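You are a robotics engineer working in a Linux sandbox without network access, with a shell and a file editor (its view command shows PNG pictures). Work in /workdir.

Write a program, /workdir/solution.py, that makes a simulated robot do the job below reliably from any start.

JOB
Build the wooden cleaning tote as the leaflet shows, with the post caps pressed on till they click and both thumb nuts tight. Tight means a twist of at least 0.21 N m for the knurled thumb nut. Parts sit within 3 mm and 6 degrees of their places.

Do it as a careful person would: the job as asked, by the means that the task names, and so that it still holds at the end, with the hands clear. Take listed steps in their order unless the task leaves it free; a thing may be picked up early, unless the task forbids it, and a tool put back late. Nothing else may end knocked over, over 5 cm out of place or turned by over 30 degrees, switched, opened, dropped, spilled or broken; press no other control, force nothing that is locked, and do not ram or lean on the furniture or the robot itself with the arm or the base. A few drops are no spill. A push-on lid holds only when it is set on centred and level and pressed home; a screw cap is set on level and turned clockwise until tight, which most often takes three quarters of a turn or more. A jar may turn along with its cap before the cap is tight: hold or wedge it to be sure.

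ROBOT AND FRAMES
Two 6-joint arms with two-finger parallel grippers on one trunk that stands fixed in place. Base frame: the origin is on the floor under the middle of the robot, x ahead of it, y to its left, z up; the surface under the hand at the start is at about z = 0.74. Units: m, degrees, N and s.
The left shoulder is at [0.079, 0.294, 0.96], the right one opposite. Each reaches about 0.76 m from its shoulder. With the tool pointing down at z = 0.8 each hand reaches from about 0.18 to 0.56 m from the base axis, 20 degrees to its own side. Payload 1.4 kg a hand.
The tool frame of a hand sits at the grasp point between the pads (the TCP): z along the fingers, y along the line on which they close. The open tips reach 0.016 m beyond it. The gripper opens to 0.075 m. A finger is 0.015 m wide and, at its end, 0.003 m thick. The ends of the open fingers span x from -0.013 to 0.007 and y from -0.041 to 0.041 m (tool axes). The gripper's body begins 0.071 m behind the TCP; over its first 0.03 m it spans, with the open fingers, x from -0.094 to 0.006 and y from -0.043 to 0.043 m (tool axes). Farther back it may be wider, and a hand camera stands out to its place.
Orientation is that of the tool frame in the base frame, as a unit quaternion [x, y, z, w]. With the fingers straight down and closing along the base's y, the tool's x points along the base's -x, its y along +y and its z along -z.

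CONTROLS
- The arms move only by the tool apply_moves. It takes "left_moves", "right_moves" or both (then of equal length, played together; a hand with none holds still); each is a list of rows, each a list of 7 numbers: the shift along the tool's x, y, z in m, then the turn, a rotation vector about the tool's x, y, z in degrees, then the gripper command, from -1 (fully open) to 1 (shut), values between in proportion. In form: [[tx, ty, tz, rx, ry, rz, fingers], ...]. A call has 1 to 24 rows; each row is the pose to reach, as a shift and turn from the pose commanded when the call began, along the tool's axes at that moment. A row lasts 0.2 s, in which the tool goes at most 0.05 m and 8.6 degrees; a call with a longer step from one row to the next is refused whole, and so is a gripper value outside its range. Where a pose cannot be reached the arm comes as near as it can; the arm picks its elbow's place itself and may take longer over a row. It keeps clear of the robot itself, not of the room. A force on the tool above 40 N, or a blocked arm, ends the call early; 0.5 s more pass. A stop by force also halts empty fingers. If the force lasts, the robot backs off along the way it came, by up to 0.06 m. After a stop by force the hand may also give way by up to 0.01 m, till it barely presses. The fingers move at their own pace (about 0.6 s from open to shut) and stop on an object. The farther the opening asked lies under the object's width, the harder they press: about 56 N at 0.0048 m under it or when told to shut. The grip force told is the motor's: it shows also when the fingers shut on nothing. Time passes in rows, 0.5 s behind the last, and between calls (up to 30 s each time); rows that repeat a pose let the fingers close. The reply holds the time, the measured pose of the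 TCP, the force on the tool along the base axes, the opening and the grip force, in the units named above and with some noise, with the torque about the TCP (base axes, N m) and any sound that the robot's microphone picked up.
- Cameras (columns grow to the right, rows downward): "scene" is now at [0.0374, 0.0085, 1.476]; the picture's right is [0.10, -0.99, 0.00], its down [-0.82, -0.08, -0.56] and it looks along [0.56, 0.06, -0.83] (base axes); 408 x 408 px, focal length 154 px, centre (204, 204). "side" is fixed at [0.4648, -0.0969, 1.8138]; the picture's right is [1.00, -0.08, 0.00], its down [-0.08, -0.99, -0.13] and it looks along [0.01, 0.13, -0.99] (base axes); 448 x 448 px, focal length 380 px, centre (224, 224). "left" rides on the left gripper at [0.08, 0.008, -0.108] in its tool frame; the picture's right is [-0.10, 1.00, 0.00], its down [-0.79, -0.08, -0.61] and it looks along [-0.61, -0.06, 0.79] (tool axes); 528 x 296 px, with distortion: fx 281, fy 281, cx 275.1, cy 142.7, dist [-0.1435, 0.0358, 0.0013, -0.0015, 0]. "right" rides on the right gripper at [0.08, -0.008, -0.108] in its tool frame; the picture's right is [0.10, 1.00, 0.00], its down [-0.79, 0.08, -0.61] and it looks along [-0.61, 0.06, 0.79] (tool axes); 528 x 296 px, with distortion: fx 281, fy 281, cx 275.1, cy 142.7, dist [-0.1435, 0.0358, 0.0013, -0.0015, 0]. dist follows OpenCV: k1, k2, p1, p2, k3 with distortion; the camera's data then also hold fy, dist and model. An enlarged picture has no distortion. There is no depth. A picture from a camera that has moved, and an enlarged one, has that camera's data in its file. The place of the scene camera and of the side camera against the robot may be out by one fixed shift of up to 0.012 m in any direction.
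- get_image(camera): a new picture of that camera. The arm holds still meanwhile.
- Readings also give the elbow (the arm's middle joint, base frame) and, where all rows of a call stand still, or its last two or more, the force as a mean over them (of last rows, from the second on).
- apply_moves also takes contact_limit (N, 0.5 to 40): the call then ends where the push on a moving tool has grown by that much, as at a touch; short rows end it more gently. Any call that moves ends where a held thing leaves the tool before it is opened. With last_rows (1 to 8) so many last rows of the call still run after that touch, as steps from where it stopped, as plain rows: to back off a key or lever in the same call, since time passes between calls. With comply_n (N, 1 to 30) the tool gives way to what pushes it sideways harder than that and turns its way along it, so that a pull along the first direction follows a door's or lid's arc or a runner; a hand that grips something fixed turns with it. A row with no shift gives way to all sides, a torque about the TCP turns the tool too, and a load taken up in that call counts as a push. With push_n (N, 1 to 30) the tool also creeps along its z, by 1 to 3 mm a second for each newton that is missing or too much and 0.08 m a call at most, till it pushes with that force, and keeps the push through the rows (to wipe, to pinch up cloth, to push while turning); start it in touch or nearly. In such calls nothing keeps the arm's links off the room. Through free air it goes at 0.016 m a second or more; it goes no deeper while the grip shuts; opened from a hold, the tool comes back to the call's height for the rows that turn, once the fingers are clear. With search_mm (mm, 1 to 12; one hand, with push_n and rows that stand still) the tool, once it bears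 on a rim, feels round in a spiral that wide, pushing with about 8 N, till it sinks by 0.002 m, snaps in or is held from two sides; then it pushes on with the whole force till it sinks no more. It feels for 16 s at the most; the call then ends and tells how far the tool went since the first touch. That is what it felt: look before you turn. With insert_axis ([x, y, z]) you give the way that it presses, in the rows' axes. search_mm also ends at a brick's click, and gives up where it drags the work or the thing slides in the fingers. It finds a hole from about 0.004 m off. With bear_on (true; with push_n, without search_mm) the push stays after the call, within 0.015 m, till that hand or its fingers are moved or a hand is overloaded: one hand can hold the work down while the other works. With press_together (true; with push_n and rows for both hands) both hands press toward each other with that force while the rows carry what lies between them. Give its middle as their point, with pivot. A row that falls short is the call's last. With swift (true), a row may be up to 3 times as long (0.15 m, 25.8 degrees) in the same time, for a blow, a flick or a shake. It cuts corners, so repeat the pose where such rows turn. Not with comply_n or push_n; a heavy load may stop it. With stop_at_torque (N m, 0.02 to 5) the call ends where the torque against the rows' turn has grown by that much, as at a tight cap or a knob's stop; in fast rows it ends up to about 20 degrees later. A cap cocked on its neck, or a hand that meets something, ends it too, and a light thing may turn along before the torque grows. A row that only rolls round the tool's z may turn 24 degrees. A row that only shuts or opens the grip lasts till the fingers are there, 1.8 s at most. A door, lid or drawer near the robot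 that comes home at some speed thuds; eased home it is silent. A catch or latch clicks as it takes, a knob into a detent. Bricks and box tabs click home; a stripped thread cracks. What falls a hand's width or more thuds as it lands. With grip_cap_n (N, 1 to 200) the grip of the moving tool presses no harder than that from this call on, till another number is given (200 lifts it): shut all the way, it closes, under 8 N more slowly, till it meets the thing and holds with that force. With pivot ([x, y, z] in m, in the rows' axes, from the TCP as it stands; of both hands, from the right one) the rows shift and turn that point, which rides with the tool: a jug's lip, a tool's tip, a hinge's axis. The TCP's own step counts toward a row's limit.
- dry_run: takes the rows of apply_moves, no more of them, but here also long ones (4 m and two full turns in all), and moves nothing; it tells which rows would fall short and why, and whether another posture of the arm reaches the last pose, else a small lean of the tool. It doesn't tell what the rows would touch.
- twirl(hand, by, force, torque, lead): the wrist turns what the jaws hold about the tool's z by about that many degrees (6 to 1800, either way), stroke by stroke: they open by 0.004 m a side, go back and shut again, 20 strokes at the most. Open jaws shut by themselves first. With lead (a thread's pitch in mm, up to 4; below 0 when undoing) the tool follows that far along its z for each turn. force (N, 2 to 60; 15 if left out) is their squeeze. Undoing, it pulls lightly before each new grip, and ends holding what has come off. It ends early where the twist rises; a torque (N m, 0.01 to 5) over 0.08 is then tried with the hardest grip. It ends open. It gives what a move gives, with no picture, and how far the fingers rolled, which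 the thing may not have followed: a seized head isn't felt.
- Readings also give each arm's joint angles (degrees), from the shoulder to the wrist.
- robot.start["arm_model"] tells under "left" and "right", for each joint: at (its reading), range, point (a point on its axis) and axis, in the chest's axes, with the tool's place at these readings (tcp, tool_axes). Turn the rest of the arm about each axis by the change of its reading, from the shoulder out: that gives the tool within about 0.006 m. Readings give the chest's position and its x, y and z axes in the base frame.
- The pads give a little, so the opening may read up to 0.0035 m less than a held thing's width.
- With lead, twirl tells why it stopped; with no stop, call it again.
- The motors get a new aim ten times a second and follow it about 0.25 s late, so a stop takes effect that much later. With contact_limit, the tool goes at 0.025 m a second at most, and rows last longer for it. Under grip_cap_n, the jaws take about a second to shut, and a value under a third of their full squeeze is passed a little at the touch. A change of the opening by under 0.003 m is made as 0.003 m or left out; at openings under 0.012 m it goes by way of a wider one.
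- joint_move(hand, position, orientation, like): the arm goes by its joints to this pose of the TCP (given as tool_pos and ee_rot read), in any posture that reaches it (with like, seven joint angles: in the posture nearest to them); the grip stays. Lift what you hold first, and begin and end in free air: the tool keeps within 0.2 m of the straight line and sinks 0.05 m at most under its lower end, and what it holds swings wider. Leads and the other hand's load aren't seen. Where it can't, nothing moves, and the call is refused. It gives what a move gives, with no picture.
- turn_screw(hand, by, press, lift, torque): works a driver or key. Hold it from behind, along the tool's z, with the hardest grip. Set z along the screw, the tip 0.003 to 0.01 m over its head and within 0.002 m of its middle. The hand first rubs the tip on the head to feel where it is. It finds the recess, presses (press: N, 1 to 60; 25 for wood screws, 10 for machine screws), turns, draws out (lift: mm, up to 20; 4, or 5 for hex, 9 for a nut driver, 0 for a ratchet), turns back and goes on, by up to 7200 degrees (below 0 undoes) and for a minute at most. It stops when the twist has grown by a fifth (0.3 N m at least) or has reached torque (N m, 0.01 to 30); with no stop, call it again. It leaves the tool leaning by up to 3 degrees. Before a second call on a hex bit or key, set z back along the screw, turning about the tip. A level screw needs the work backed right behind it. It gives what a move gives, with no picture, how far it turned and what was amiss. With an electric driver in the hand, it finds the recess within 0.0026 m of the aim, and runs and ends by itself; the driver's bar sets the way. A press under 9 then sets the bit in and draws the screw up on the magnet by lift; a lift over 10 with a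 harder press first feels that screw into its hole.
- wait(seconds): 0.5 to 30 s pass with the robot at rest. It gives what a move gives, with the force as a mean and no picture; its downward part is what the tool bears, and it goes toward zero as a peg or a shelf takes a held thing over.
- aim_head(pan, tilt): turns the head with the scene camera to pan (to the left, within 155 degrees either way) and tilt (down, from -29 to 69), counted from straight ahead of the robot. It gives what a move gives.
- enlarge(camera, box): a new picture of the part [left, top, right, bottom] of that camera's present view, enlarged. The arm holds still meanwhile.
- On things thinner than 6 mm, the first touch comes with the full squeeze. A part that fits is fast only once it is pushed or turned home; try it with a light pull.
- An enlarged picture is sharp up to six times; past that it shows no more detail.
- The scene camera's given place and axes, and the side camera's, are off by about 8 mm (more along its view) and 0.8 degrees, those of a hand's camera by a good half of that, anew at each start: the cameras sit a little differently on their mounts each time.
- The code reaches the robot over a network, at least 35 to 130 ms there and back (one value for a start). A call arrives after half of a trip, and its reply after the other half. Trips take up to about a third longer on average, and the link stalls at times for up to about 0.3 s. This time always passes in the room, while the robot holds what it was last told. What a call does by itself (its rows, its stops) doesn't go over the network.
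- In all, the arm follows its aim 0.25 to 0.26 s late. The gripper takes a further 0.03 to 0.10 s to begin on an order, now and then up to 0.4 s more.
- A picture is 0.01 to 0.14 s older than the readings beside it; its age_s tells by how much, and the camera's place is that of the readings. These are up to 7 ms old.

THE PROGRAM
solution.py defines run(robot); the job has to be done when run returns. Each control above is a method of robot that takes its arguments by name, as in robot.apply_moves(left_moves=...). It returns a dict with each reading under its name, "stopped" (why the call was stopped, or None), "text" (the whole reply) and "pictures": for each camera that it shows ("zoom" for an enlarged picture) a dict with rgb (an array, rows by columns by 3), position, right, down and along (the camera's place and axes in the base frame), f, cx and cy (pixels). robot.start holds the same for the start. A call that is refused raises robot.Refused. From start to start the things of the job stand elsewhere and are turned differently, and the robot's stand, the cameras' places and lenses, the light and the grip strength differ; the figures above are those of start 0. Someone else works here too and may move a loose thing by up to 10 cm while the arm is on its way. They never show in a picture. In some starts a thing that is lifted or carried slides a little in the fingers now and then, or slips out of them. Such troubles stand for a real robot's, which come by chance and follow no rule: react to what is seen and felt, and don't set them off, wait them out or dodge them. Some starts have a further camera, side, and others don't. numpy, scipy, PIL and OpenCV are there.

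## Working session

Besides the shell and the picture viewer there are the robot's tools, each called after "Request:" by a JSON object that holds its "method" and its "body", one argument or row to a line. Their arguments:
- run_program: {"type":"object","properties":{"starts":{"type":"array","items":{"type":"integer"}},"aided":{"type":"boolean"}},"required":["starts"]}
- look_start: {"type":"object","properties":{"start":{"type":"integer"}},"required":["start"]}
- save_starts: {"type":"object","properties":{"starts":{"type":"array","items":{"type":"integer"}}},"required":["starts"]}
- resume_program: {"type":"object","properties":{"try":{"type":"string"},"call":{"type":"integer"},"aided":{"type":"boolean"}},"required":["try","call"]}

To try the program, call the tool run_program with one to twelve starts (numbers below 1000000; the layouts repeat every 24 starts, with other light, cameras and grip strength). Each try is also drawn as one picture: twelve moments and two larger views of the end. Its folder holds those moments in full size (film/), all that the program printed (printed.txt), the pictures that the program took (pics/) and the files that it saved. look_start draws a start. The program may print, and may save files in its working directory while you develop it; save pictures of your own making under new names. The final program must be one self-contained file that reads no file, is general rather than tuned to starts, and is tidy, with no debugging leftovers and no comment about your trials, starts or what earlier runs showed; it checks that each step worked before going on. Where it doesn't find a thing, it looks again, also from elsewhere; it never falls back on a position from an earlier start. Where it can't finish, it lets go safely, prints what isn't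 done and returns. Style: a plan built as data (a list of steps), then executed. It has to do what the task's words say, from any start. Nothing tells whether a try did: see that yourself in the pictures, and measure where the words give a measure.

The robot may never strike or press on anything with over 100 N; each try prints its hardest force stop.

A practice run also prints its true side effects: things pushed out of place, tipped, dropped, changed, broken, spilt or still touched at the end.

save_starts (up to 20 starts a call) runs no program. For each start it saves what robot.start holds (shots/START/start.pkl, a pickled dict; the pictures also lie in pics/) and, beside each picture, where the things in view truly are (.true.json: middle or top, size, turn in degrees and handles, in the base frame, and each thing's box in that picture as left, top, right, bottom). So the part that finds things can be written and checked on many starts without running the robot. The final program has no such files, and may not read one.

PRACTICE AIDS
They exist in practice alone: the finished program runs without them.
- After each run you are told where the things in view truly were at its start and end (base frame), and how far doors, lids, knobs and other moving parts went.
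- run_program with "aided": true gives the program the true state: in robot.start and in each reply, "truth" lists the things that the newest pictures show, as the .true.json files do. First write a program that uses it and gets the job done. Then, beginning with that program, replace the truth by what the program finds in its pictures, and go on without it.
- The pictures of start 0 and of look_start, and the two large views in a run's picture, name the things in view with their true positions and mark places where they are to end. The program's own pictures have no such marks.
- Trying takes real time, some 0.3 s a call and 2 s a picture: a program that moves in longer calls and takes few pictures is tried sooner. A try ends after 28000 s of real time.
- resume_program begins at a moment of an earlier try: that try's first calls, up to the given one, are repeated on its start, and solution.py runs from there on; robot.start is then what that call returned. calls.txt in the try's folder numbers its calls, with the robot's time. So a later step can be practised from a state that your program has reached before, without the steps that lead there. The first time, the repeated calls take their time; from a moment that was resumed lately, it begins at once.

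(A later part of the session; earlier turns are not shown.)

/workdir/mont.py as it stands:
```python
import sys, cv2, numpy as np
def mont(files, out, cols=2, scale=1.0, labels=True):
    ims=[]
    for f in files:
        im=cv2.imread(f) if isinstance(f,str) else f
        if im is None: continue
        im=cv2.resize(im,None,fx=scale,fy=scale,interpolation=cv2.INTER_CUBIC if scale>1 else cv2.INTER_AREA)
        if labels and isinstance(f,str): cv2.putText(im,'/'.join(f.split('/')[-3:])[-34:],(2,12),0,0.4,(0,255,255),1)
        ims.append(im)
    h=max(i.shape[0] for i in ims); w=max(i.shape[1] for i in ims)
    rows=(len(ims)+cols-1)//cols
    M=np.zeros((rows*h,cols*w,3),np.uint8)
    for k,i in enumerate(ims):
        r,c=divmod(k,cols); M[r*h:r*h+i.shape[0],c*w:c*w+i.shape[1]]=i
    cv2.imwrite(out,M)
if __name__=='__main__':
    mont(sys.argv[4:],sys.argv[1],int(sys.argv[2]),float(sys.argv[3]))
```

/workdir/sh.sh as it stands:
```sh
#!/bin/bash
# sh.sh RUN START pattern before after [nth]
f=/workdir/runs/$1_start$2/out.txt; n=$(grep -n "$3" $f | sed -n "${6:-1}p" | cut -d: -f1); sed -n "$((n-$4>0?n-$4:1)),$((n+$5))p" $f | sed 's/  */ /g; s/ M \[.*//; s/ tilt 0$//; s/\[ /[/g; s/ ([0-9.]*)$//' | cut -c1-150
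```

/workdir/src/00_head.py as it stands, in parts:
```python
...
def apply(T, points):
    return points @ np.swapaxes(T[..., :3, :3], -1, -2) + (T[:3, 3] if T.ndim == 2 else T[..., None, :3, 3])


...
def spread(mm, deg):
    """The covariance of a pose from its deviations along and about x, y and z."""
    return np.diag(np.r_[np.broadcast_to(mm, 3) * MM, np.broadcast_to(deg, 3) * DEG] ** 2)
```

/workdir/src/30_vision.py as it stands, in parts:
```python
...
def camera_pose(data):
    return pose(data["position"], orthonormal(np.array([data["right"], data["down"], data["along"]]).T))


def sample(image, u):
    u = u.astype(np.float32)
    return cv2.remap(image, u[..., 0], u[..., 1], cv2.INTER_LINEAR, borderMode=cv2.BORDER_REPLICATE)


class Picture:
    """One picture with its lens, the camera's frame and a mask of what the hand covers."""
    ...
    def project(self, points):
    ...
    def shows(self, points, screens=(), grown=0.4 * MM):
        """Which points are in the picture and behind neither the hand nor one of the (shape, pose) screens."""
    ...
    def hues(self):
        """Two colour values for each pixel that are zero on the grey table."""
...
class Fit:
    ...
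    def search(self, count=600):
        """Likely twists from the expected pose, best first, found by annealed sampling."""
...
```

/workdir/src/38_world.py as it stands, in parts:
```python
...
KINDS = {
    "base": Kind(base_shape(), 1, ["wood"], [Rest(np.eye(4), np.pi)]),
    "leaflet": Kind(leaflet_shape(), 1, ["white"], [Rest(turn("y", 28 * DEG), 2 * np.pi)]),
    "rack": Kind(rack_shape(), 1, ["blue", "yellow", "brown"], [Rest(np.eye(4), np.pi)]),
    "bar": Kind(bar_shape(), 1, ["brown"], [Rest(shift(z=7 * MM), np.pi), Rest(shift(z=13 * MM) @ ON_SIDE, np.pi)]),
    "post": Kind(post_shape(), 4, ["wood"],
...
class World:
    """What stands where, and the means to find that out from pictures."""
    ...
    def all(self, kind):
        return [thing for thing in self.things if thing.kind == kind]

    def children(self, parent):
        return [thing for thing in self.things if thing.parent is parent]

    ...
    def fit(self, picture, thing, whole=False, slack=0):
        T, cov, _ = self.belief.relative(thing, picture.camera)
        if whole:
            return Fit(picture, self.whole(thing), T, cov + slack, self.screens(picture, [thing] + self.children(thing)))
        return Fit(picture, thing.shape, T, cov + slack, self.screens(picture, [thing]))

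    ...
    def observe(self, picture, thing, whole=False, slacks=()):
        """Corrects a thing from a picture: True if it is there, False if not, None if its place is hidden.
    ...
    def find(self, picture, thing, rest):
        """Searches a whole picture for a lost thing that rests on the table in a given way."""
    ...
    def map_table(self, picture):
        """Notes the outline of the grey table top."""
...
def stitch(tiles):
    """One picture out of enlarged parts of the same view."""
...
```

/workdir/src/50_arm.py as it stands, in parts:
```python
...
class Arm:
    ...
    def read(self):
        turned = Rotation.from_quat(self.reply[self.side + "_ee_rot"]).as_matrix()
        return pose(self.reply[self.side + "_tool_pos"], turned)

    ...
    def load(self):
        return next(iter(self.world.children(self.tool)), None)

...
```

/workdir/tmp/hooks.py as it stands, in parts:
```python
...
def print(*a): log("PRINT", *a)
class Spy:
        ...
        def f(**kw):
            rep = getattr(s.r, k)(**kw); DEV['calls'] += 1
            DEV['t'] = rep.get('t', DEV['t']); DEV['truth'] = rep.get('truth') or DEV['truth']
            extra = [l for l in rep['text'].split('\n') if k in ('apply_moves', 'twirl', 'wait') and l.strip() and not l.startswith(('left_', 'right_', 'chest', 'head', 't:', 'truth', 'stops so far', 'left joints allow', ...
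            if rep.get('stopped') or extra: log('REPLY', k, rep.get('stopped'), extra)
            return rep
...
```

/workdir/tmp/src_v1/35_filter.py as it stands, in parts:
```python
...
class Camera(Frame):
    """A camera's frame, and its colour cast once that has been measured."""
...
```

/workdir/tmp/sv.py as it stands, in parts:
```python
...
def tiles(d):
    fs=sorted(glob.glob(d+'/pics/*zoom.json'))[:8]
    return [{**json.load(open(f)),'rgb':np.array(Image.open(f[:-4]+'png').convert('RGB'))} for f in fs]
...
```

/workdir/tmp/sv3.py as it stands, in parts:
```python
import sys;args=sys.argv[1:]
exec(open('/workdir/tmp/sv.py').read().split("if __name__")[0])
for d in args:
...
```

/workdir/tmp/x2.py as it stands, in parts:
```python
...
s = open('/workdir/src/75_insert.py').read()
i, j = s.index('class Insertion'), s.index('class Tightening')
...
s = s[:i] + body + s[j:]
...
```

```bash
cd /workdir && sed -n 28,41p runs/018_start9/out.txt | cut -c1-170; sed -n 470,480p runs/018_start9/out.txt | cut -c1-170; ls runs/018_start9/*.jpg | sed -n 12,22p; python3 mont.py tmp/m.png 2 0.5 runs/018_start9/o0019.jpg runs/018_start9/o0135.jpg
```

```text
[  12   12]  find cap True [355.2  22.1 750.7] (0.7)
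[  12   12]   see#12 cap True s0.86 e131 su0 tier0/1 brown d [-0.  -0.  -0.1  0.  -0.1 -0. ] err far
[  12   12]  find cap True [438.7 -55.2 750.7] (0.6)
[  12   12]   see#13 cap True s0.83 e130 su0 tier0/1 brown d [-0.   0.  -0.1  0.  -0.1 -0. ] err [-4.7  5.1 -0.6] tilt 0
[  12   12]  find cap True [358.3 -90.9 750.7] (0.4)
[  12   12]   see#14 cap True s0.83 e126 su0 tier0/1 brown d [-0.  -0.  -0.2 -0.  -0.1 -0. ] err [-5.5  5.  -0.6] tilt 0
[  12   12]  find cap True [ 360.5 -198.   750.7] (0.3)
[  12   12]   see#15 panel True s0.90 e230 su2 tier0/1 white d [ 0.5 -0.2 -0.2 -0.1 -0.4  0. ] err [-5.   5.8 -0.6] tilt 0
[  12   12]   see#16 panel True s0.91 e298 su1 tier0/1 white d [ 0.5 -0.1 -0.1 -0.2 -0.2 -0.1] err [-5.2  6.2 -0.5] tilt 0
[  12   12]   see#17 panel True s0.89 e287 su0 tier0/1 white d [ 0.5 -0.2  0.  -0.2 -0.2 -0.1] err [-5.4  6.4 -0.3] tilt 0
[  12   12]   see#18 panel True s0.88 e279 su1 tier0/1 white d [ 0.5 -0.2 -0.  -0.3 -0.2 -0.2] err [-5.5  5.7 -0.2] tilt 0
[  12   12]   see#19 panel True s0.90 e282 su0 tier0/1 yellow d [ 0.2 -0.  -0.2 -0.1 -0.1 -0.2] err [-5.7  6.3 -0.2] tilt 0
[  12   12]   see#20 panel True s0.89 e273 su1 tier0/1 blue d [ 0.2 -0.  -0.2 -0.2 -0.2 -0.3] err [-5.9  5.7 -0.1] tilt 0
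[  12   12]   see#21 panel True s0.89 e263 su1 tier0/1 white d [ 0.2 -0.2 -0.1 -0.5 -0.2 -0.3] err [-6.2  6.1  0. ] tilt 0
[ 334  504] STEP put in the white side panel 4 real 762 cpu 69
[ 334  504]  carry 1.3 left (0.0)
[ 334  504]   route room 40 mid 27 24 via [ 13  -9 135  47   7  12  27  -5 135  47   3 -17]
[ 335  509]  swing l p[232. 409. 858.] q[ 44.  -1. 135.  48.  -0. -46.] (0.0)
[ 336  509]   see#133 rack True s0.73 e2152 su4 tier0/1 None d [ 1.2 -2.8 -1.7 -0.5 -0.  -0.1] 
[ 336  509]   see bar None
[ 337  509]   see#135 panel True s0.86 e426 su5 tier0/1 blue d [-0.4  0.  -0.3 -0.1  0.1  0.1] err [ 9.4 -4.5  0.5] tilt 0
[ 338  511]  settle True [0.9 1.3 1.7] (0.0)
[ 341  515]  settle True [-0.2 -0.2 -0.7] (0.0)
[ 342  516]  grip 3.6 (0.0)
[ 343  516]   see#136 panel True s0.84 e239 su2 tier0/2 white d [-1.2 -0.3  0.6 -0.1 -0.8 -0.3] err [ 8.8 -5.   1. ] tilt 0
runs/018_start9/o0012.jpg
runs/018_start9/o0013.jpg
runs/018_start9/o0014.jpg
runs/018_start9/o0015.jpg
runs/018_start9/o0016.jpg
runs/018_start9/o0017.jpg
runs/018_start9/o0018.jpg
runs/018_start9/o0019.jpg
runs/018_start9/o0020.jpg
runs/018_start9/o0021.jpg
runs/018_start9/o0022.jpg
```

View /workdir/tmp/m.png

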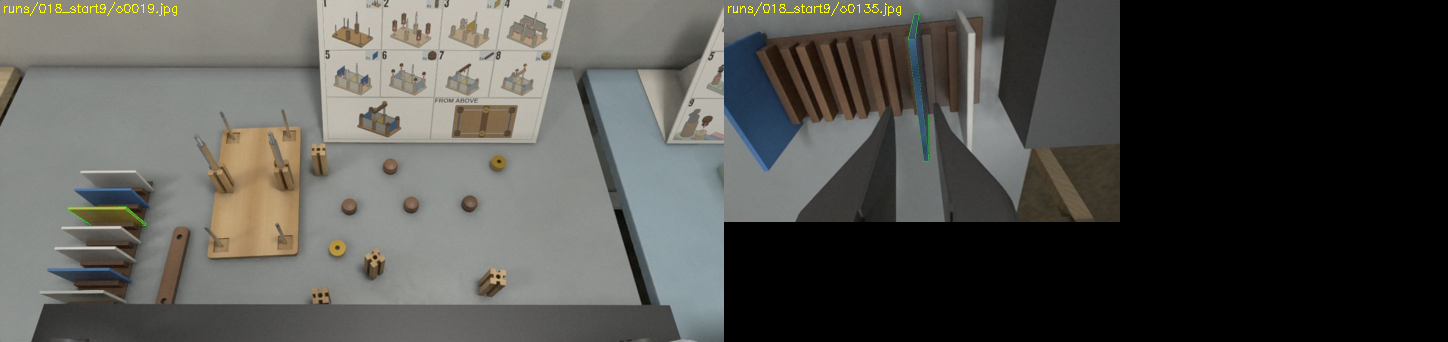

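```bash
cd /workdir && python3 -c "
import cv2
ims=[cv2.imread('runs/018_start9/o%04d.jpg'%k) for k in (15,16,17)]
print(ims[0].shape)
import numpy as np
cv2.imwrite('tmp/m.png', np.hstack([cv2.resize(i[440:640,60:340],None,fx=2,fy=2,interpolation=cv2.INTER_CUBIC) for i in ims]))"; cat tmp/sv.py
```

```text
(684, 1449, 3)
exec(open('/workdir/tmp/off.py').read())
import json
from PIL import Image
from mont import mont
def tiles(d):
    fs=sorted(glob.glob(d+'/pics/*zoom.json'))[:8]
    return [{**json.load(open(f)),'rgb':np.array(Image.open(f[:-4]+'png').convert('RGB'))} for f in fs]
def truth(s):
    out=[]
    for f in glob.glob(f'/workdir/shots/{s}/pics/*.true.json'):
        j=json.load(open(f)); j=j if isinstance(j,list) else j.get('things',j)
        out+=[(t['name'],np.array(t['centre'])) for t in j]
    return out
if __name__=='__main__':
  ims=[]
  for d in sys.argv[1:]:
    s=int(d.split('start')[1])%24;W=World();data=stitch(tiles(d));t0=time.time()
    W.head=Camera(W.belief,W.floor,camera_pose(data),spread((6,6,9),.6));pic=Picture(data,W.head);W.map_table(pic);W.find_lost(pic)
    line=[]
    im=np.ascontiguousarray(data['rgb'][:,:,::-1].astype(np.uint8))
    for t in W.children(W.table):
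        fit=W.fit(pic,t,True);m=fit.refine(np.zeros(6))
        line.append('%s%s %.2f/%d'%(t.kind[:3],'' if m and m.score>.7 and t.kind!='leaflet' else '(%d,%d)'%tuple(t.world()[:2,3]*1e3),m.score if m else 0,m.evidence if m else 0))
        for u in pic.project(apply(fit.T,fit.visible(fit.T,600)[0])).astype(int): cv2.circle(im,tuple(u),1,(0,255,0),-1)
    g=np.stack(np.meshgrid(np.arange(.1,.85,.01),np.arange(-.7,.7,.01),TABLE_Z),-1).reshape(-1,3)
    g=g[W.on_table(g[:,:2])&~W.on_table(g[:,:2],.012)]
    for u in pic.project(apply(inverse(W.head.world()),g)).astype(int): cv2.circle(im,tuple(u),3,(0,0,255),-1)
    ims.append(im);print(d[-11:],'%.0fs'%(time.time()-t0),' '.join(line),'MISSING',[t.kind for t in W.missing()])
  mont(ims,os.environ.get('O','tmp/m.jpg'),2,.5)
```

View /workdir/tmp/m.png

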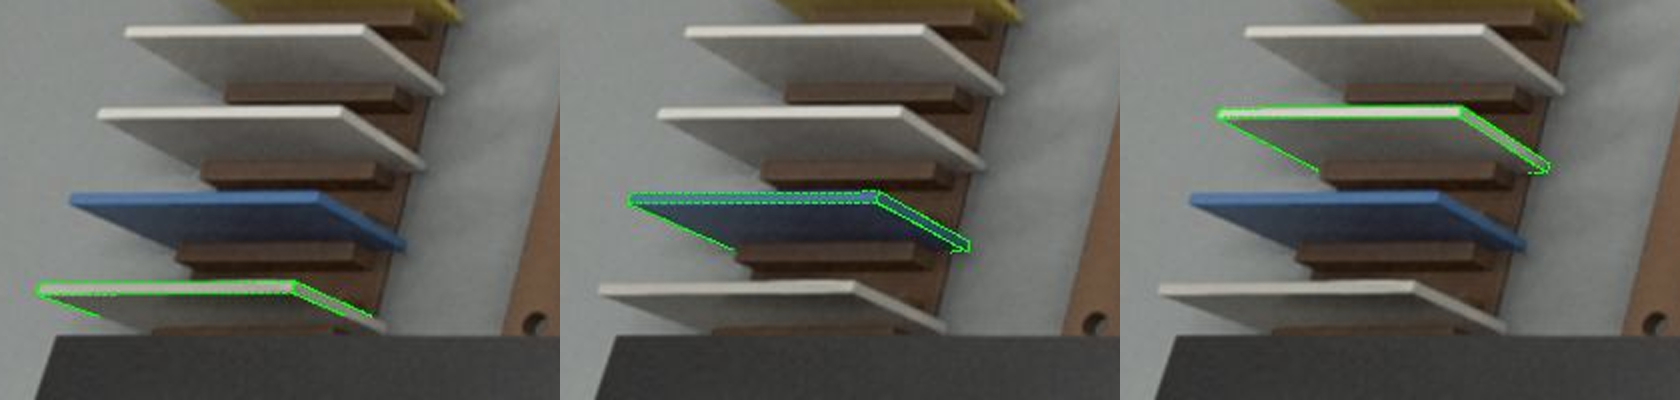

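```bash
cd /workdir && cat tmp/off.py; cat > tmp/c1.py <<'E'
exec(open('/workdir/tmp/sv.py').read().split("if __name__")[0])
for d in sys.argv[1:]:
    W=World();data=stitch(tiles(d))
    W.head=Camera(W.belief,W.floor,camera_pose(data),spread((6,6,9),.6));pic=Picture(data,W.head);W.map_table(pic)
    for k in ('base','leaflet','rack'): W.find(pic,W.all(k)[0],KINDS[k].rests[0])
    print(d, 'cast', W.head.cast.round(2))
    for p in W.children(W.rack):
        r=W.observe(pic,p); f=W.fit(pic,p)
        core=p.shape.core[pic.shows(apply(f.T,p.shape.core),f.others)]
        h=sample(pic.hues(),pic.project(apply(f.T,core))[None])[0]
        print(r,p.colour,len(core),np.round(np.median(h,0)*100), np.round(h[:,0]*100).astype(int))
E
OMP_NUM_THREADS=1 python3 tmp/c1.py runs/018_start9
```

```text
import glob,pickle,sys,time,os
exec(''.join(open(f).read() for f in sorted(glob.glob('/workdir/src/*.py'))))
np.set_printoptions(precision=1,suppress=True,linewidth=200)
sys.path.insert(0,'/workdir')
class R: pass
def world(s):
    """world from the true state saved for a start, or from the survey of run 007"""
    f=f'/workdir/tmp/W{s}.pkl'
    if not os.path.exists(f):
        L=pickle.load(open(f'/workdir/runs/007_start{s}/log.pkl','rb'));W=World()
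        data=stitch([e['pic'] for e in L if e['name'][0]=='t'])
        W.head=Camera(W.belief,W.floor,camera_pose(data),spread((6,6,9),.6));pic=Picture(data,W.head);W.map_table(pic);W.find_lost(pic)
        [W.observe(pic,p) for p in W.all('panel')]
        pickle.dump([(t.kind,t.T,t.colour,t.parent is not None, KINDS[t.kind].rests.index(t.rest) if 0 else 0) for t in W.things[:-1]]+[W.table_edges],open(f,'wb'))
    D=pickle.load(open(f,'rb'));W=World();W.table_edges=D[-1]
    for t,(k,T,c,ok,_) in zip(W.things,D[:-1]):
        t.colour=c
        if ok and k!='panel': t.attach(W.table,T,spread(1,1))
    r=R();r.start=pickle.load(open(f'/workdir/shots/{s}/start.pkl','rb'))
    arms=[Arm(r,W,x) for x in SIDES]
    return W,arms,Planner(W,arms)
runs/018_start9 cast [0. 0.]
True white 20 [13.  0.] [14  9  8  8 18 11  8  8 20 14 10  9 25 15 16  8 23 17 14  8]
True white 20 [-41.  -8.] [-20 -36 -44 -77 -22 -28 -40 -79 -24 -26 -45 -80 -19 -31 -44 -82 -38 -42 -52 -84]
True white 20 [ 9. -1.] [12  5  5  6 15  9  7  6 16 11  8  7 15 10 11  6 14 11  9  7]
True white 20 [10. -0.] [15  9  7  7 18 13  9  7 18 14 11  7 15 13 10  7 12 11  9  6]
True yellow 20 [101.  32.] [ 86  85  85  96  98  89  88  99 103 106 101 102  98 115 114 106 118 109 115 105]
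True blue 20 [-73.  -2.] [-31 -63 -71 -86 -33 -62 -69 -87 -35 -66 -74 -87 -34 -77 -79 -91 -71 -80 -85 -92]
True white 20 [ 6. -1.] [-1  7  4  6  0  7  6  6 -2  8  6  6 18  8  6  6 10  7  6  6]
```

```bash
cd /workdir && for s in 0 1 2 3 4 10 11; do grep -c "white side panel.*holds the hand" runs/018_start$s/out.txt; done; ./sh.sh 018 3 "white side panel.*holds the hand" 26 1; ./sh.sh 018 10 "white side panel.*holds the hand" 22 1
```

```text
3
4
1
12
3
1
5
[316 470] see#122 panel True s0.89 e66 su0 tier0/1 yellow d [-0. 0. -0.1 -0.2 -0. -0.4] err [6.5 -7.1 -0.9]
[316 470] check_seat panel [-0. 0. -0.1] err [6.5 -7.1 -0.9] tilt 0
[316 470] STEP put in the white side panel 1 real 690 cpu 71
[316 470] carry 1.9 left
[316 470] route room 40 mid 39 24 via [-35 3 114 52 -5 -30 -20 12 110 51 -10 -56]
[317 475] swing l p[405. 265. 859.] q[-7. 21. 106. 53. -19. -79.]
[318 475] see#123 rack True s0.64 e1789 su7 tier0/3 None d [0.3 -4.9 -1.4 -0.7 -0.2 0.3] 
[318 475] see#124 bar True s0.85 e143 su7 tier0/1 brown d [3.4 -0.3 0.3 0.2 -0.1 -0.6] err [9.4 -6.6 -1.5]
[319 475] see#125 panel True s0.79 e333 su6 tier0/1 white d [-0.3 0.4 0.1 0.3 -0. 0.2] err [8.5 -8.2 -1.4]
[320 477] settle True [2.3 0.6 3.1]
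[322 481] settle True [0.3 0.4 -0.1]
[323 482] grip 3.6
[324 482] see#126 panel True s0.79 e189 su8 tier0/2 white d [-1.4 0. 3.5 -0.4 -1.9 -0.1] err [7.5 -10.4 2.2]
[326 485] see#127 panel True s0.66 e172 su2 tier0/2 white d [-0.2 0.5 0.1 0. 0. 0.4] err [6.2 -11.5 1.5]
[326 485] route room 29 mid 39 15 via [0 10 82 60 -8 -34 -55 16 70 68 1 0]
[328 492] .29 [14.7 0.8 106.9 14.7 0.9 107.3] lag [-0.2 1. -7.3] F [8.3 -7.6 1.7]
[328 492] swing l p[391. -51. 925.] q[-48. 50. 45. 76. 4. 41.]
[329 492] see#128 base True s0.76 e746 su6 tier0/1 wood d [0.2 5.2 2.7 0.4 -0.1 0.1] err [7.3 -7.4 2. ]
[330 492] see#129 panel True s0.84 e94 su6 tier0/2 white d [-0.9 0.3 1. 0. -0.2 0.1] err [7.7 -5.3 4.1] tilt 2
[330 492] see#130 base True s0.78 e775 su1 tier0/1 wood d [-0.3 -0.1 -0.2 -0.1 0.1 -0. ] err [7.4 -7.4 2. ]
[331 495] .3 [13.5 -1.1 91.8 13.5 -1. 91.7] lag [0.9 -0.2 -0.5] F [6.7 -8.7 3. ]
[331 495] settle True [-1.1 0.2 0.8 -1. 0.2 0.7]
[332 496] .4 [12.3 0.8 87.9 12.2 0.1 91.5] lag [-0.2 9.6 -4.7] F [-1.1 -2.8 2.1]
[333 497] .1 [10.9 2.4 87.5 10.8 1.4 91.4] lag [-1.9 15.5 -8.2] F [-3.6 0.4 2.8]
[334 498] .1 [8.5 1.8 87.8 8.4 1.2 90.6] lag [-3.2 20.1 -11.7] F [-7.9 5.1 1.3]
[335 500] .5 [11. 2.9 88.5 10.9 1.9 92.5] lag [-1.1 1.7 -0.9] F [6.9 -7.1 4.4]
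[335 500] PRINT put in the white side panel 1: something holds the hand back
[336 501] recover missing []
[433 630] see#166 panel True s0.81 e236 su13 tier0/2 white d [3.1 -1. 1.9 -0.6 -5.6 -0.4] err [3.7 1.5 3.2]
[435 632] see#167 panel True s0.76 e229 su1 tier0/2 white d [0. -0.1 -0.4 -0. 0.2 -0. ] err [3.8 1.1 2.9] tilt 1
[435 632] route room 29 mid 40 15 via [-10 -4 70 68 -10 -4 -52 17 85 53 -11 10]
[437 641] .35 [-14. -3.7 106.1 -14. -4.7 106.1] lag [-2.1 1.5 -6.1] F [-0.2 -0.2 0. ]
[437 641] swing l p[340. 62. 927.] q[-47. 28. 83. 70. -3. 58.]
[438 641] see#168 base True s0.83 e823 su3 tier0/1 wood d [3.8 0. 1.1 0. -0.2 0.5] err [-3.6 -3.2 3.4]
[439 641] see#169 panel True s0.68 e175 su6 tier0/2 white d [-0.1 -0.1 -0.3 -0.1 -0. 0. ] err [-7. -8.1 3.5] tilt 7
[439 641] see#170 base True s0.79 e1065 su1 tier0/1 wood d [-0.1 0.1 0. 0.1 -0.1 0.1] err [-3.6 -3.4 3.4]
[440 643] .3 [-12.5 1.1 92.2 -12.5 1.4 91.8] lag [0.7 -1.1 -1. ] F [-0.2 -0.3 1.9]
[441 644] .1 [-12.8 1.7 90.8 -12.8 2.3 91. ] lag [1.5 -2.1 -0.6] F [1.6 -2.7 -0.4]
[442 645] .1 [-13. 0.4 88.3 -13. 0.5 88.4] lag [1.2 -2.6 2. ] F [-3.5 3.5 -0.8]
[442 645] settle True [-0.2 0.8 -2.7 -0.3 0.8 -2.6]
[443 646] .3 [-7. -0.8 79.8 -7. -0.5 80.4] lag [0.7 6.8 2.9] F [3. -4.6 -0.9]
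[444 647] .1 [-6.1 -0.4 80.5 -6.1 -0.5 82. ] lag [1.2 10.2 4.1] F [-1.9 -1.6 -1.5]
[445 648] .1 [-5.7 -0.6 81.6 -5.7 -0.3 83.5] lag [2. 13.2 4.3] F [-4.6 1.5 -0.5]
[446 649] .1 [-5.5 -1. 81.9 -5.5 -0.4 84. ] lag [2.4 16.2 4.5] F [0. -4.4 -2.7]
[447 649] .1 [-5. -1.8 83.4 -5. -1.8 85.5] lag [1.9 18.9 3.4] F [-1.6 -0.9 -1.8]
[447 649] settle False [0.3 -5.3 0.4 0.4 -5.3 2.5]
[448 649] see#171 panel True s0.88 e66 su4 tier1/2 white d [0.3 -0.2 -2. -0.3 0.5 -0.2] err [-7.7 -5.5 1.9] tilt 6
[448 649] see#172 base True s0.80 e1423 su3 tier0/1 wood d [4. 1.4 0.6 0.2 -0.4 0.1] err [-3.7 -4.2 3.4]
[449 651] .1 [-7.8 -2.8 81.2 -7.8 -2.4 83.2] lag [1.6 24. 1.6] F [1. -6.4 0.5]
[450 652] .5 [-11.6 -4.9 80.4 -11.6 -4.3 83.2] lag [-0.9 3.7 0.5] F [0.5 -0.3 0.5]
[450 652] PRINT put in the white side panel 3: something holds the hand back
[451 654] recover missing []
```

```bash
cd /workdir && python3 mont.py tmp/m.png 3 0.7 runs/018_start3/o0128.jpg runs/018_start3/o0129.jpg runs/018_start3/o0130.jpg runs/018_start10/o0170.jpg runs/018_start10/o0171.jpg runs/018_start10/o0172.jpg
```

```text
(no output)
```

View /workdir/tmp/m.png

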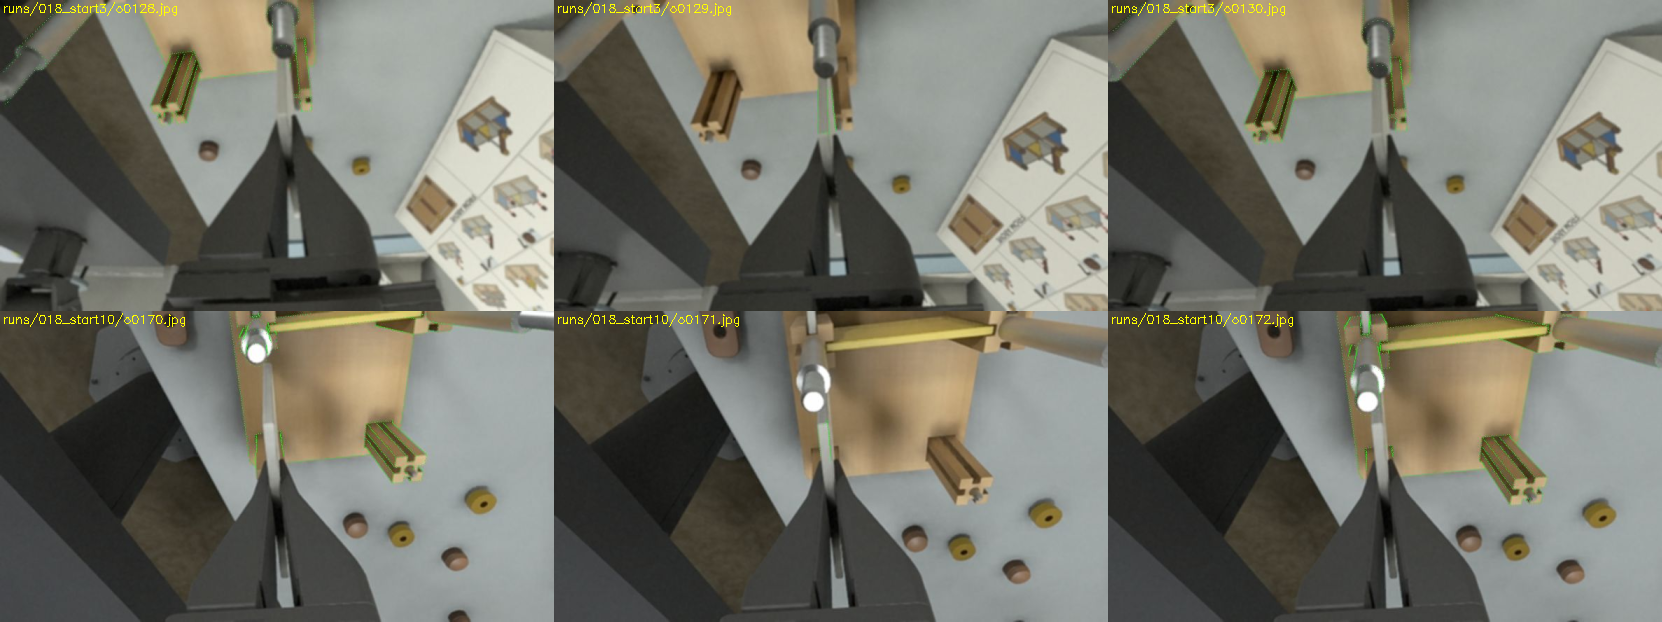

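```bash
cd /workdir && python3 mont.py tmp/m.png 2 1.0 runs/018_start3/o0125.jpg runs/018_start3/o0126.jpg runs/018_start10/o0165.jpg runs/018_start10/o0166.jpg; cat > tmp/p1.py <<'E'
import re,glob,numpy as np
np.set_printoptions(precision=1,suppress=True,linewidth=200)
rows=[]
for f in sorted(glob.glob('/workdir/runs/018_start*/out.txt')):
    L=open(f).read().split('\n')
    for i,l in enumerate(L):
        if re.search(r'grip 3\.\d',l) and 'panel True' in L[i+1]:
            prev=[x for x in L[max(0,i-8):i] if 'panel True' in x]
            if not prev: continue
            def P(x):
                d=np.array(re.search(r' d \[([^]]*)\]',x).group(1).split(),float); e=re.search(r'err \[([^]]*)\] tilt (\d+)',x)
                return d,(np.array(e.group(1).split(),float) if e else np.full(3,np.nan)),(int(e.group(2)) if e else -1),re.search(r'#(\d+)',x).group(1),re.search(r's(0\.\d+)',x).group(1),x.split('tier')[1].split()[:2]
            a,b=P(prev[-1]),P(L[i+1])
            print(f.split('/')[-2][4:],b[3],b[4],a[5][1],b[5][0],'d',b[0][[0,2,4]],'derr',b[1]-a[1],b[2])
E
python3 tmp/p1.py
```

```text
start0 113 0.86 yellow 0/1 d [-0.5  1.6 -0.3] derr [ 0.2 -0.3  0.6] 0
start0 125 0.78 white 0/2 d [-1.1  1.1 -0.7] derr [-0.7 -0.1  0.2] 0
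start0 185 0.75 white 0/2 d [-0.2 -0.9  0.5] derr [ 0.4 -1.  -1.2] 0
start0 197 0.89 white 0/1 d [-1.6  0.8 -0.2] derr [-0.5 -2.1  0.1] 0
start0 209 0.88 white 0/1 d [-1.8  1.8 -0.3] derr [-0.5 -1.3  1.7] 0
start0 224 0.94 white 0/1 d [ 0.8 -2.  -0.4] derr [-0.4  1.3 -2.2] 1
start1 140 0.71 yellow 0/2 d [ 2.7  2.3 -0.8] derr [1.4 1.7 2.3] 3
start1 152 0.83 white 0/2 d [-1.8  2.4 -1.9] derr [-1.  -2.4  2. ] 3
start1 167 0.75 white 0/2 d [ 0.   3.2 -2.4] derr [-1.3 -0.7  3.2] 0
start1 182 0.75 white 0/2 d [ 1.4  2.9 -3. ] derr [-0.4  0.4  2.8] 0
start1 197 0.80 white 0/2 d [-1.7  2.3 -0.7] derr [-1.  -2.2  1.8] 3
start1 209 0.81 white 0/2 d [ 0.7  2.5 -1.4] derr [ 0.6 -0.2  2.4] 0
start1 224 0.79 white 0/2 d [ 0.2  1.9 -0.3] derr [ 0.  -0.7  1.9] 4
start1 236 0.77 white 0/2 d [-0.7  2.9 -0.6] derr [ 0.4 -1.3  2.9] 0
start1 250 0.84 white 0/2 d [-1.1  0.3  0.2] derr [-0.3 -1.9  0.9] 3
start1 262 0.72 blue 0/2 d [ 0.5  2.1 -1.9] derr [-0.2 -0.5  2.2] 0
start1 274 0.70 blue 0/2 d [ 0.6  1.  -0.3] derr [0.3 0.  1.1] 0
start10 130 0.81 yellow 0/2 d [-0.   2.3 -1.3] derr [0.  0.3 2.3] 1
start10 143 0.73 white 0/2 d [-1.9  1.6 -0.7] derr [-0.7 -1.5  1.4] 0
start10 155 0.84 white 0/2 d [-1.   2.  -0.6] derr [-0.4 -0.6  2. ] 0
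start10 166 0.81 white 0/2 d [ 3.1  1.9 -5.6] derr [3.4 2.3 2. ] 0
start10 185 0.58 white 0/2 d [ 0.   1.2 -1.6] derr [1.3 0.5 1.4] 0
start10 197 0.75 white 0/2 d [ 0.   1.1 -1.6] derr [ 0.9 -0.3  1.1] 0
start10 209 0.64 blue 0/2 d [-1.   0.7 -0.5] derr [-0.1 -1.7  0.7] 0
start10 221 0.72 blue 0/2 d [-0.8  0.9 -1.2] derr [ 0.8 -0.3  0.6] 0
start11 137 0.84 yellow 0/2 d [-1.3  0.4 -0.1] derr [ 0.1 -0.9  0.4] 0
start11 149 0.85 white 0/1 d [-0.5  1.6 -1. ] derr [-1.4 -0.7  1.5] 0
start11 161 0.72 white 0/2 d [ 0.  -1.1  0.2] derr [ 0.3 -1.6 -2.4] 2
start11 173 0.86 white 0/1 d [-1.   2.  -0.5] derr [-2.3 -1.2  1.8] 0
start11 188 0.77 white 0/2 d [ 0.5 -2.4 -0.1] derr [ 0.2 -1.4 -2.1] 1
start11 203 0.86 white 0/1 d [-0.7  0.1 -0.2] derr [ 0.9 -0.2  0.4] 0
start11 215 0.87 white 0/1 d [-1.8  3.  -2. ] derr [-0.7 -3.2  2.8] 0
start11 230 0.78 white 0/2 d [ 1.6  1.8 -2.9] derr [-0.2  1.2  1.6] 0
start11 245 0.70 white 0/2 d [ 1.2  0.6 -1.6] derr [-0.4  0.6  0.2] 0
start11 260 0.82 white 0/2 d [ 2.9  0.5 -3. ] derr [1.2 1.3 0.4] 3
start11 272 0.76 blue 0/2 d [ 0.9 -1.5  0.5] derr [-0.2 -1.8 -1.4] 0
start11 284 0.71 blue 0/2 d [-1.   3.2 -1.9] derr [-1.4 -0.8  3.1] 0
start2 111 0.74 yellow 0/2 d [-1.4  2.   0.1] derr [-1.1  0.6  2.2] 0
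start2 122 0.67 white 0/2 d [-0.6  1.1 -0.6] derr [ 0.9 -0.9  1.2] 1
start3 114 0.86 yellow 0/1 d [-0.3  2.6 -0.5] derr [-1.1  0.2  2.7] 0
start3 126 0.79 white 0/2 d [-1.4  3.5 -1.9] derr [-1.  -2.2  3.6] 0
start3 141 0.78 white 0/2 d [-0.   3.  -2.9] derr [ 0.4 -0.5  2.9] 0
start3 156 0.85 white 1/2 d [-1.9  2.4 -1.9] derr [-0.1 -2.7  2.3] 0
start3 171 0.84 white 0/2 d [ 1.7  2.6 -4.5] derr [1.1 1.2 2.6] 0
start3 185 0.89 white 0/1 d [-0.2  4.4 -2.9] derr [-0.5 -0.9  4.3] 0
start3 198 0.83 white 0/2 d [ 1.6  3.3 -4.1] derr [1.4 0.8 2.8] 0
start3 212 0.84 white 0/2 d [ 0.2  0.7 -1.8] derr [ 0.7 -0.7  0.8] 0
start3 228 0.88 white 0/1 d [ 2.2  3.4 -3.4] derr [0.1 1.5 3.2] 0
start3 242 0.84 white 0/2 d [ 0.9  2.7 -4. ] derr [1.2 0.6 2.5] 0
start3 253 0.83 white 0/2 d [ 0.9  2.8 -2.6] derr [0.9 0.3 2.8] 0
start3 268 0.91 white 0/1 d [-0.1  2.7 -0.5] derr [ 1.1 -0.8  2.7] 0
start3 283 0.86 white 0/1 d [ 0.8  1.8 -0.6] derr [ 0.8 -0.1  2. ] 3
start3 298 0.90 white 0/1 d [-0.8  2.5 -0.2] derr [-0.2 -1.8  2.5] 0
start3 313 0.87 white 0/1 d [-0.2  2.  -0.4] derr [ 0.8 -1.   1.9] 0
start3 325 0.89 white 0/1 d [-0.8 -0.1 -0.4] derr [-0.1 -2.7 -0.2] 1
start3 337 0.84 white 0/2 d [-1.1  3.2 -0.5] derr [-0.3 -1.6  3.3] 0
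start3 348 0.57 blue 0/2 d [ 0.8  2.2 -1.6] derr [-0.8 -0.4  1.8] 0
start3 362 0.84 blue 0/2 d [-0.9  0.9 -0.2] derr [ 0.1 -1.7  0.9] 0
start4 141 0.76 yellow 0/2 d [-1.   3.4 -0.5] derr [ 1.2 -1.   3.3] 3
start4 153 0.81 white 0/2 d [-0.2  3.4 -1.8] derr [0.3 0.5 3.1] 4
start4 168 0.83 white 0/2 d [ 1.   2.1 -3.4] derr [ 0.4 -0.8  1.7] 0
start4 183 0.90 white 0/1 d [ 1.7  3.  -4.2] derr [-0.1 -2.1  2.8] 0
start4 195 0.87 white 0/1 d [ 0.8  2.5 -0.4] derr [ 0.3 -0.4  2.5] 0
start4 209 0.84 white 0/2 d [-0.3  2.  -0.6] derr [0.2 0.5 1.7] 0
start4 221 0.91 white 0/1 d [ 1.1  1.2 -0.5] derr [ 0.2 -0.5  1.2] 0
start4 232 0.87 white 0/1 d [-2.3  2.5 -0.4] derr [-0.6 -2.9  2.4] 1
start4 244 0.61 blue 0/2 d [ 0.7  1.2 -1.2] derr [ 0.5 -0.5  0.7] 0
start4 255 0.74 blue 0/2 d [ 2.   0.4 -0.3] derr [ 0.5 -2.6  0.3] 0
start5 110 0.81 yellow 0/2 d [-1.2  1.1 -0.6] derr [ 0.  -0.6  0.9] 0
start5 122 0.85 white 1/2 d [-3.2  3.6 -0.7] derr [-0.1 -2.5  3.4] 0
start5 134 0.90 white 0/1 d [-2.   1.2 -0.8] derr [-0.4 -1.2  1.1] 0
start5 146 0.89 white 0/1 d [-1.6  2.5 -0.7] derr [-0.5 -1.1  2.4] 0
start5 158 0.76 white 0/2 d [-1.5  0.8 -0.2] derr [ 0.6 -0.9  1. ] 0
start5 170 0.74 blue 0/2 d [-1.9  1.3 -0.3] derr [-0.3 -1.2  1.3] 0
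start5 182 0.76 blue 0/2 d [-3.1  1.  -0.1] derr [-0.1 -2.1  1. ] 0
start6 108 0.69 yellow 0/2 d [-1.3  0.9 -0.4] derr [-0.4 -0.7  0.4] 0
start6 120 0.78 white 0/2 d [-2.9  0.9 -0.3] derr [ 0.1 -2.   0.7] 0
start6 132 0.78 white 1/2 d [-3.1  4.1 -0.9] derr [-1.2 -2.4  3.7] 0
start6 144 0.76 white 0/2 d [-1.9  1.2 -0.5] derr [ 0.1 -1.3  1. ] 0
start6 156 0.69 white 0/2 d [-1.5  0.6 -0.3] derr [-0.5 -0.9  0.8] 0
start6 168 0.68 blue 0/2 d [-1.3  1.9 -0.5] derr [-0.7 -1.1  1.2] 0
start6 180 0.69 blue 0/2 d [-1.5  0.7 -0.4] derr [-0.9 -1.   0.6] 0
start7 169 0.92 yellow 0/1 d [-1.7  0.8  0. ] derr [-0.3  0.9  1.3] 3
start7 182 0.88 white 0/1 d [-0.5  0.8  0.2] derr [-0.9 -1.7  0.9] 3
start7 195 0.91 white 0/1 d [0.6 0.5 1.4] derr [ 0.5 -1.7  0.8] 2
start7 210 0.92 white 0/1 d [-0.3  0.2 -0.9] derr [-1.4 -0.5  0.4] 0
start7 222 0.91 white 0/1 d [-1.   1.9 -0.4] derr [1.2 0.2 2.2] 3
start7 235 0.85 blue 0/1 d [ 0.6 -0.5  0.5] derr [-0.1 -1.4 -0.4] 0
start7 252 0.86 blue 0/1 d [ 0.7 -0.4 -1.2] derr [-0.4 -1.3 -0.3] 0
start9 87 0.88 yellow 0/1 d [-0.9  1.1 -0.9] derr [-1.1 -0.4  1.1] 0
start9 99 0.94 white 0/1 d [-0.6  1.4 -1.1] derr [-0.8 -0.4  1.5] 0
start9 112 0.85 white 0/2 d [-1.4  0.9 -0.7] derr [-0.6 -1.2  0.9] 0
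start9 124 0.85 white 0/1 d [-0.7  0.9 -0.3] derr [-0.9 -1.5  1.1] 0
start9 136 0.84 blue 0/2 d [-1.2  0.6 -0.8] derr [-0.6 -0.5  0.5] 0
start9 149 0.90 blue 0/1 d [-1.7 -0.7 -0.4] derr [-1.2 -1.1 -0.9] 0
```

View /workdir/tmp/m.png

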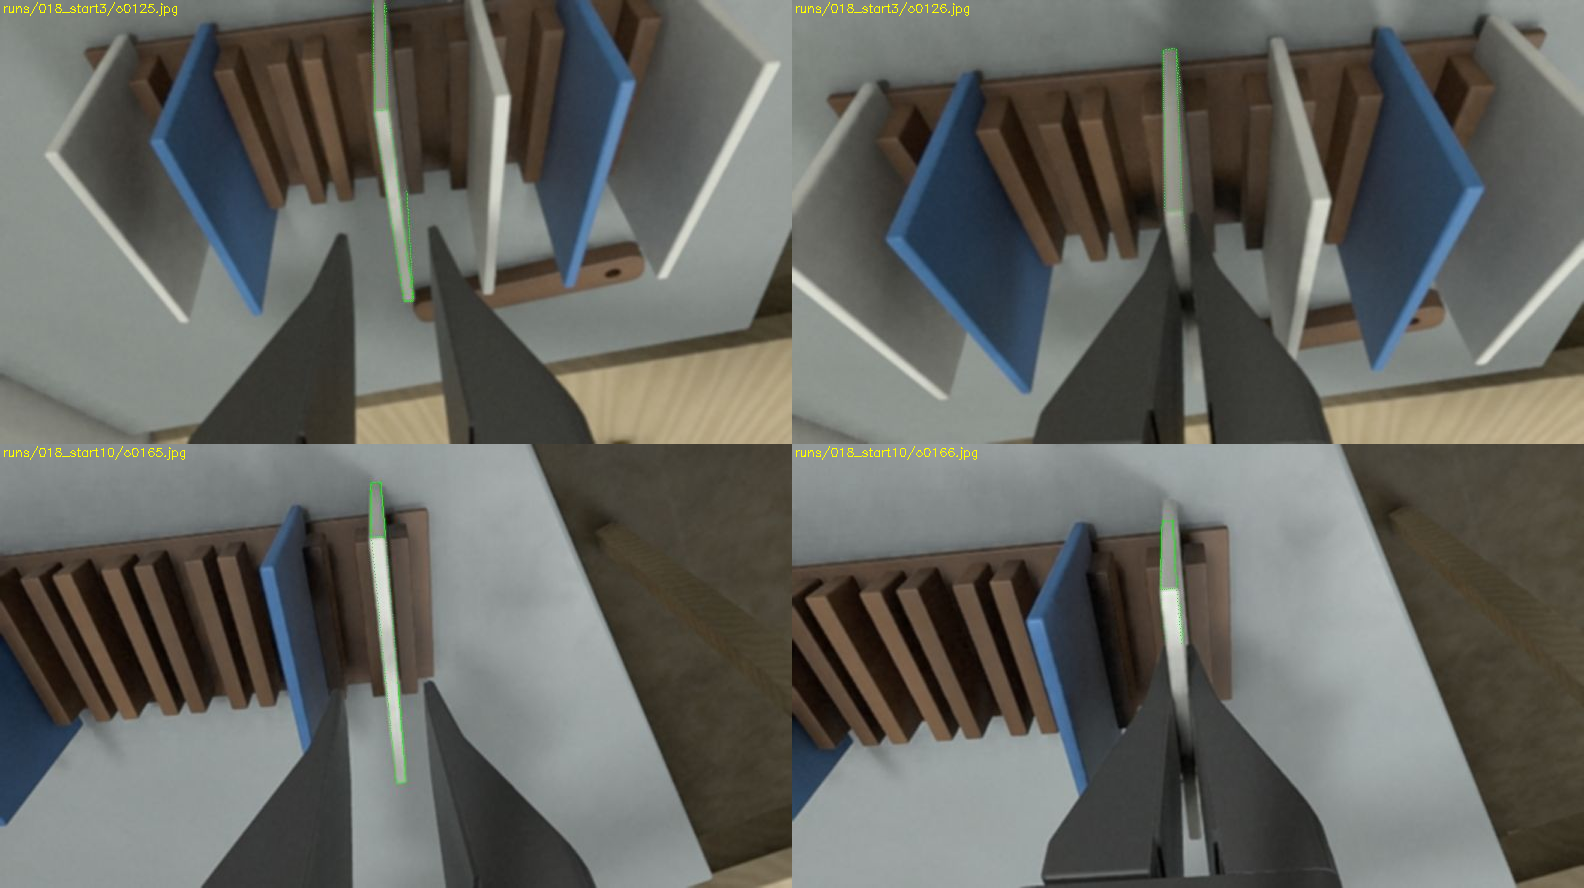

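```bash
cd /workdir && cat tmp/ed.py; python3 - <<'E'
import pickle
s=pickle.load(open('/workdir/shots/0/start.pkl','rb'))
for j in s['arm_model']['left']['joints'] if isinstance(s['arm_model']['left'],dict) and 'joints' in s['arm_model']['left'] else [s['arm_model']['left']]: print(j)
E
grep -h "REPLY" runs/018_start*/out.txt | grep -v "torque grew\|heard" | sed 's/^\[[^]]*\] //' | cut -c1-260 | sed 's/[0-9]\+/N/g' | sort | uniq -c | sort -rn | head -20
```

```text
def sub(path, old, new):
    path='/workdir/'+path; s=open(path).read(); assert s.count(old)==1, (path, old[:70], s.count(old)); open(path,'w').write(s.replace(old,new))
def between(path, a, b, new):
    path='/workdir/'+path; s=open(path).read(); assert s.count(a)==1, (path, a, s.count(a)); i=s.index(a); j=s.index(b,i+1); open(path,'w').write(s[:i]+new+s[j:])
{'at': [16.76, 14.37, 0.0, 91.15, 75.99, 89.98, 16.76], 'range': [[-148.0, 173.0], [-88.0, 118.0], [0.0, 0.0], [2.0, 175.0], [-88.0, 88.0], [2.0, 178.0], [-118.0, 118.0]], 'point': [[0.06, 0.3, -0.0409], [0.0791, 0.2942, 0.0], [0.0791, 0.2942, 0.0], [0.1419, 0.2753, 0.2557], [0.3833, 0.2026, 0.248], [0.4193, 0.1918, 0.173], [0.3806, 0.2034, 0.1387]], 'axis': [[0.0, 0.0, -1.0], [0.2884, 0.9575, 0.0], [0.0, 0.0, 0.0], [0.2884, 0.9575, 0.0], [0.2884, 0.9575, 0.0], [0.9572, -0.2883, -0.0263], [0.0252, -0.0072, 0.9997]], 'slides': [False, False, False, False, False, False, False], 'tcp': [0.3333, 0.2044, 0.0089], 'tool_axes': [[-0.9997, 0.0, 0.0252], [0.0002, 1.0, 0.0072], [-0.0252, 0.0072, -0.9997]]}
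     21 REPLY apply_moves None ["left hand out of reach, approached as far as the arm can: row N (row N: the arm would meet the robot's body; short by N.N m and N.N degrees)"]
     18 REPLY apply_moves None ['right hand out of reach, approached as far as the arm can: row N (row N: joint N at its end (N is at the shoulder); short by N.N m and N.N degrees)']
      4 REPLY apply_moves None ["right hand out of reach, approached as far as the arm can: row N (row N: the arm would meet the robot's body; short by N.N m and N.N degrees)"]
      3 REPLY apply_moves None ['left hand out of reach, approached as far as the arm can: row N (row N: joint N at its end (N is at the shoulder); short by N.N m and N.N degrees)']
      1 REPLY apply_moves stopped in row N (left hand): the arm was blocked (arm near the robot's body); the commanded pose is now the measured one ["stopped in row N (left hand): the arm was blocked (arm near the robot's body); the commanded pose is now the measure
```

```bash
cd /workdir && for s in 0 2 4; do echo "== $s"; ./sh.sh 018 $s "joint 4 at its end" 7 2 1; done; grep -h "joint 4 at" runs/018_start*/out.txt | sed 's/.*short by//' | cut -c1-30 | sort | uniq -c
```

```text
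== 0
[358 581] .4 [-0.6 0.5 24.4 -0.6 0.2 24.3] lag [1.1 -1.5 -2.9] F [1.5 1.8 3.6]
[359 585] .16 [-0.9 0.5 24.4 -0.9 0.2 24.3] lag [1.3 -1.2 -2.9] F [-1. -0.9 2.5]
[360 589] .16 [0.1 0.2 24.6 0.1 0.5 24.7] lag [1.1 -2. -3.1] F [6.3 3.2 3.6]
[361 593] .16 [-0.1 0.4 24.1 -0.1 0.2 24.5] lag [1. -1.6 -2.4] F [2.5 0.4 3. ]
[361 593] lower panel False 24.3
[362 594] .3 [-1.6 0.8 27.6 -1.6 0.3 27.9] lag [1.6 -0.3 6.4] F [2.2 1.1 -0.4]
[362 594] PRINT put in the white side panel 1: the panel does not go in
[363 597] REPLY apply_moves None ['left hand out of reach, approached as far as the arm can: row 10 (row 10: joint 4 at its end (1 is at the shoulder)
[363 597] PRINT put in the white side panel 1: the arm was at the end of its reach
[364 598] REPLY apply_moves None ['left hand out of reach, approached as far as the arm can: row 1 (row 1: joint 4 at its end (1 is at the shoulder); 
== 2
[331 476] PRINT put in the white side panel 1: something holds the hand back
[332 478] recover missing []
[332 478] PRINT put in the white side panel 1: a place is out of reach
[333 480] recover missing []
[333 480] PRINT put in the white side panel 1: a place is out of reach
[334 482] recover missing []
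[334 482] PRINT put in the white side panel 1: a place is out of reach
[335 482] REPLY apply_moves None ['right hand out of reach, approached as far as the arm can: row 1 (row 1: joint 4 at its end (1 is at the shoulder);
[335 482] PRINT put in the white side panel 1: the arm was at the end of its reach
[336 483] recover missing []
== 4
[942 1346] swing r p[390. 16. 979.] q[45. 44. 41. 82. -15. -63.]
[943 1346] see#343 base True s0.55 e579 su2 tier0/3 wood d [2. -3. -0.3 -0.3 -0.3 0. ] err [-10.4 -6.3 3. ]
[944 1346] see#344 base True s0.51 e832 su1 tier0/3 wood d [0.1 0. 0.1 -0.2 -0.1 -0. ] err [-10.1 -6.3 3. ]
[944 1346] see#345 nut True s0.85 e277 su4 tier0/1 yellow d [-1.1 -0.5 0.8 0.2 -0.5 -0.1] 
[944 1346] sight h 8.4 yaw -88.0 [334.1 15.9]
[946 1348] settle True [-0.3 -0.8 0.8]
[950 1354] PRINT screw on the thumb nut 1: something holds the hand back
[951 1355] REPLY apply_moves None ['right hand out of reach, approached as far as the arm can: row 4 (row 4: joint 4 at its end (1 is at the shoulder)
[951 1355] PRINT screw on the thumb nut 1: the arm was at the end of its reach
[952 1356] REPLY apply_moves None ['right hand out of reach, approached as far as the arm can: row 1 (row 1: joint 4 at its end (1 is at the shoulder)
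      2  0.004 m and 0.0 degrees)']
     15  0.005 m and 0.0 degrees)']
      3  0.006 m and 0.0 degrees)']
      1  0.006 m and 1.0 degrees)']
```

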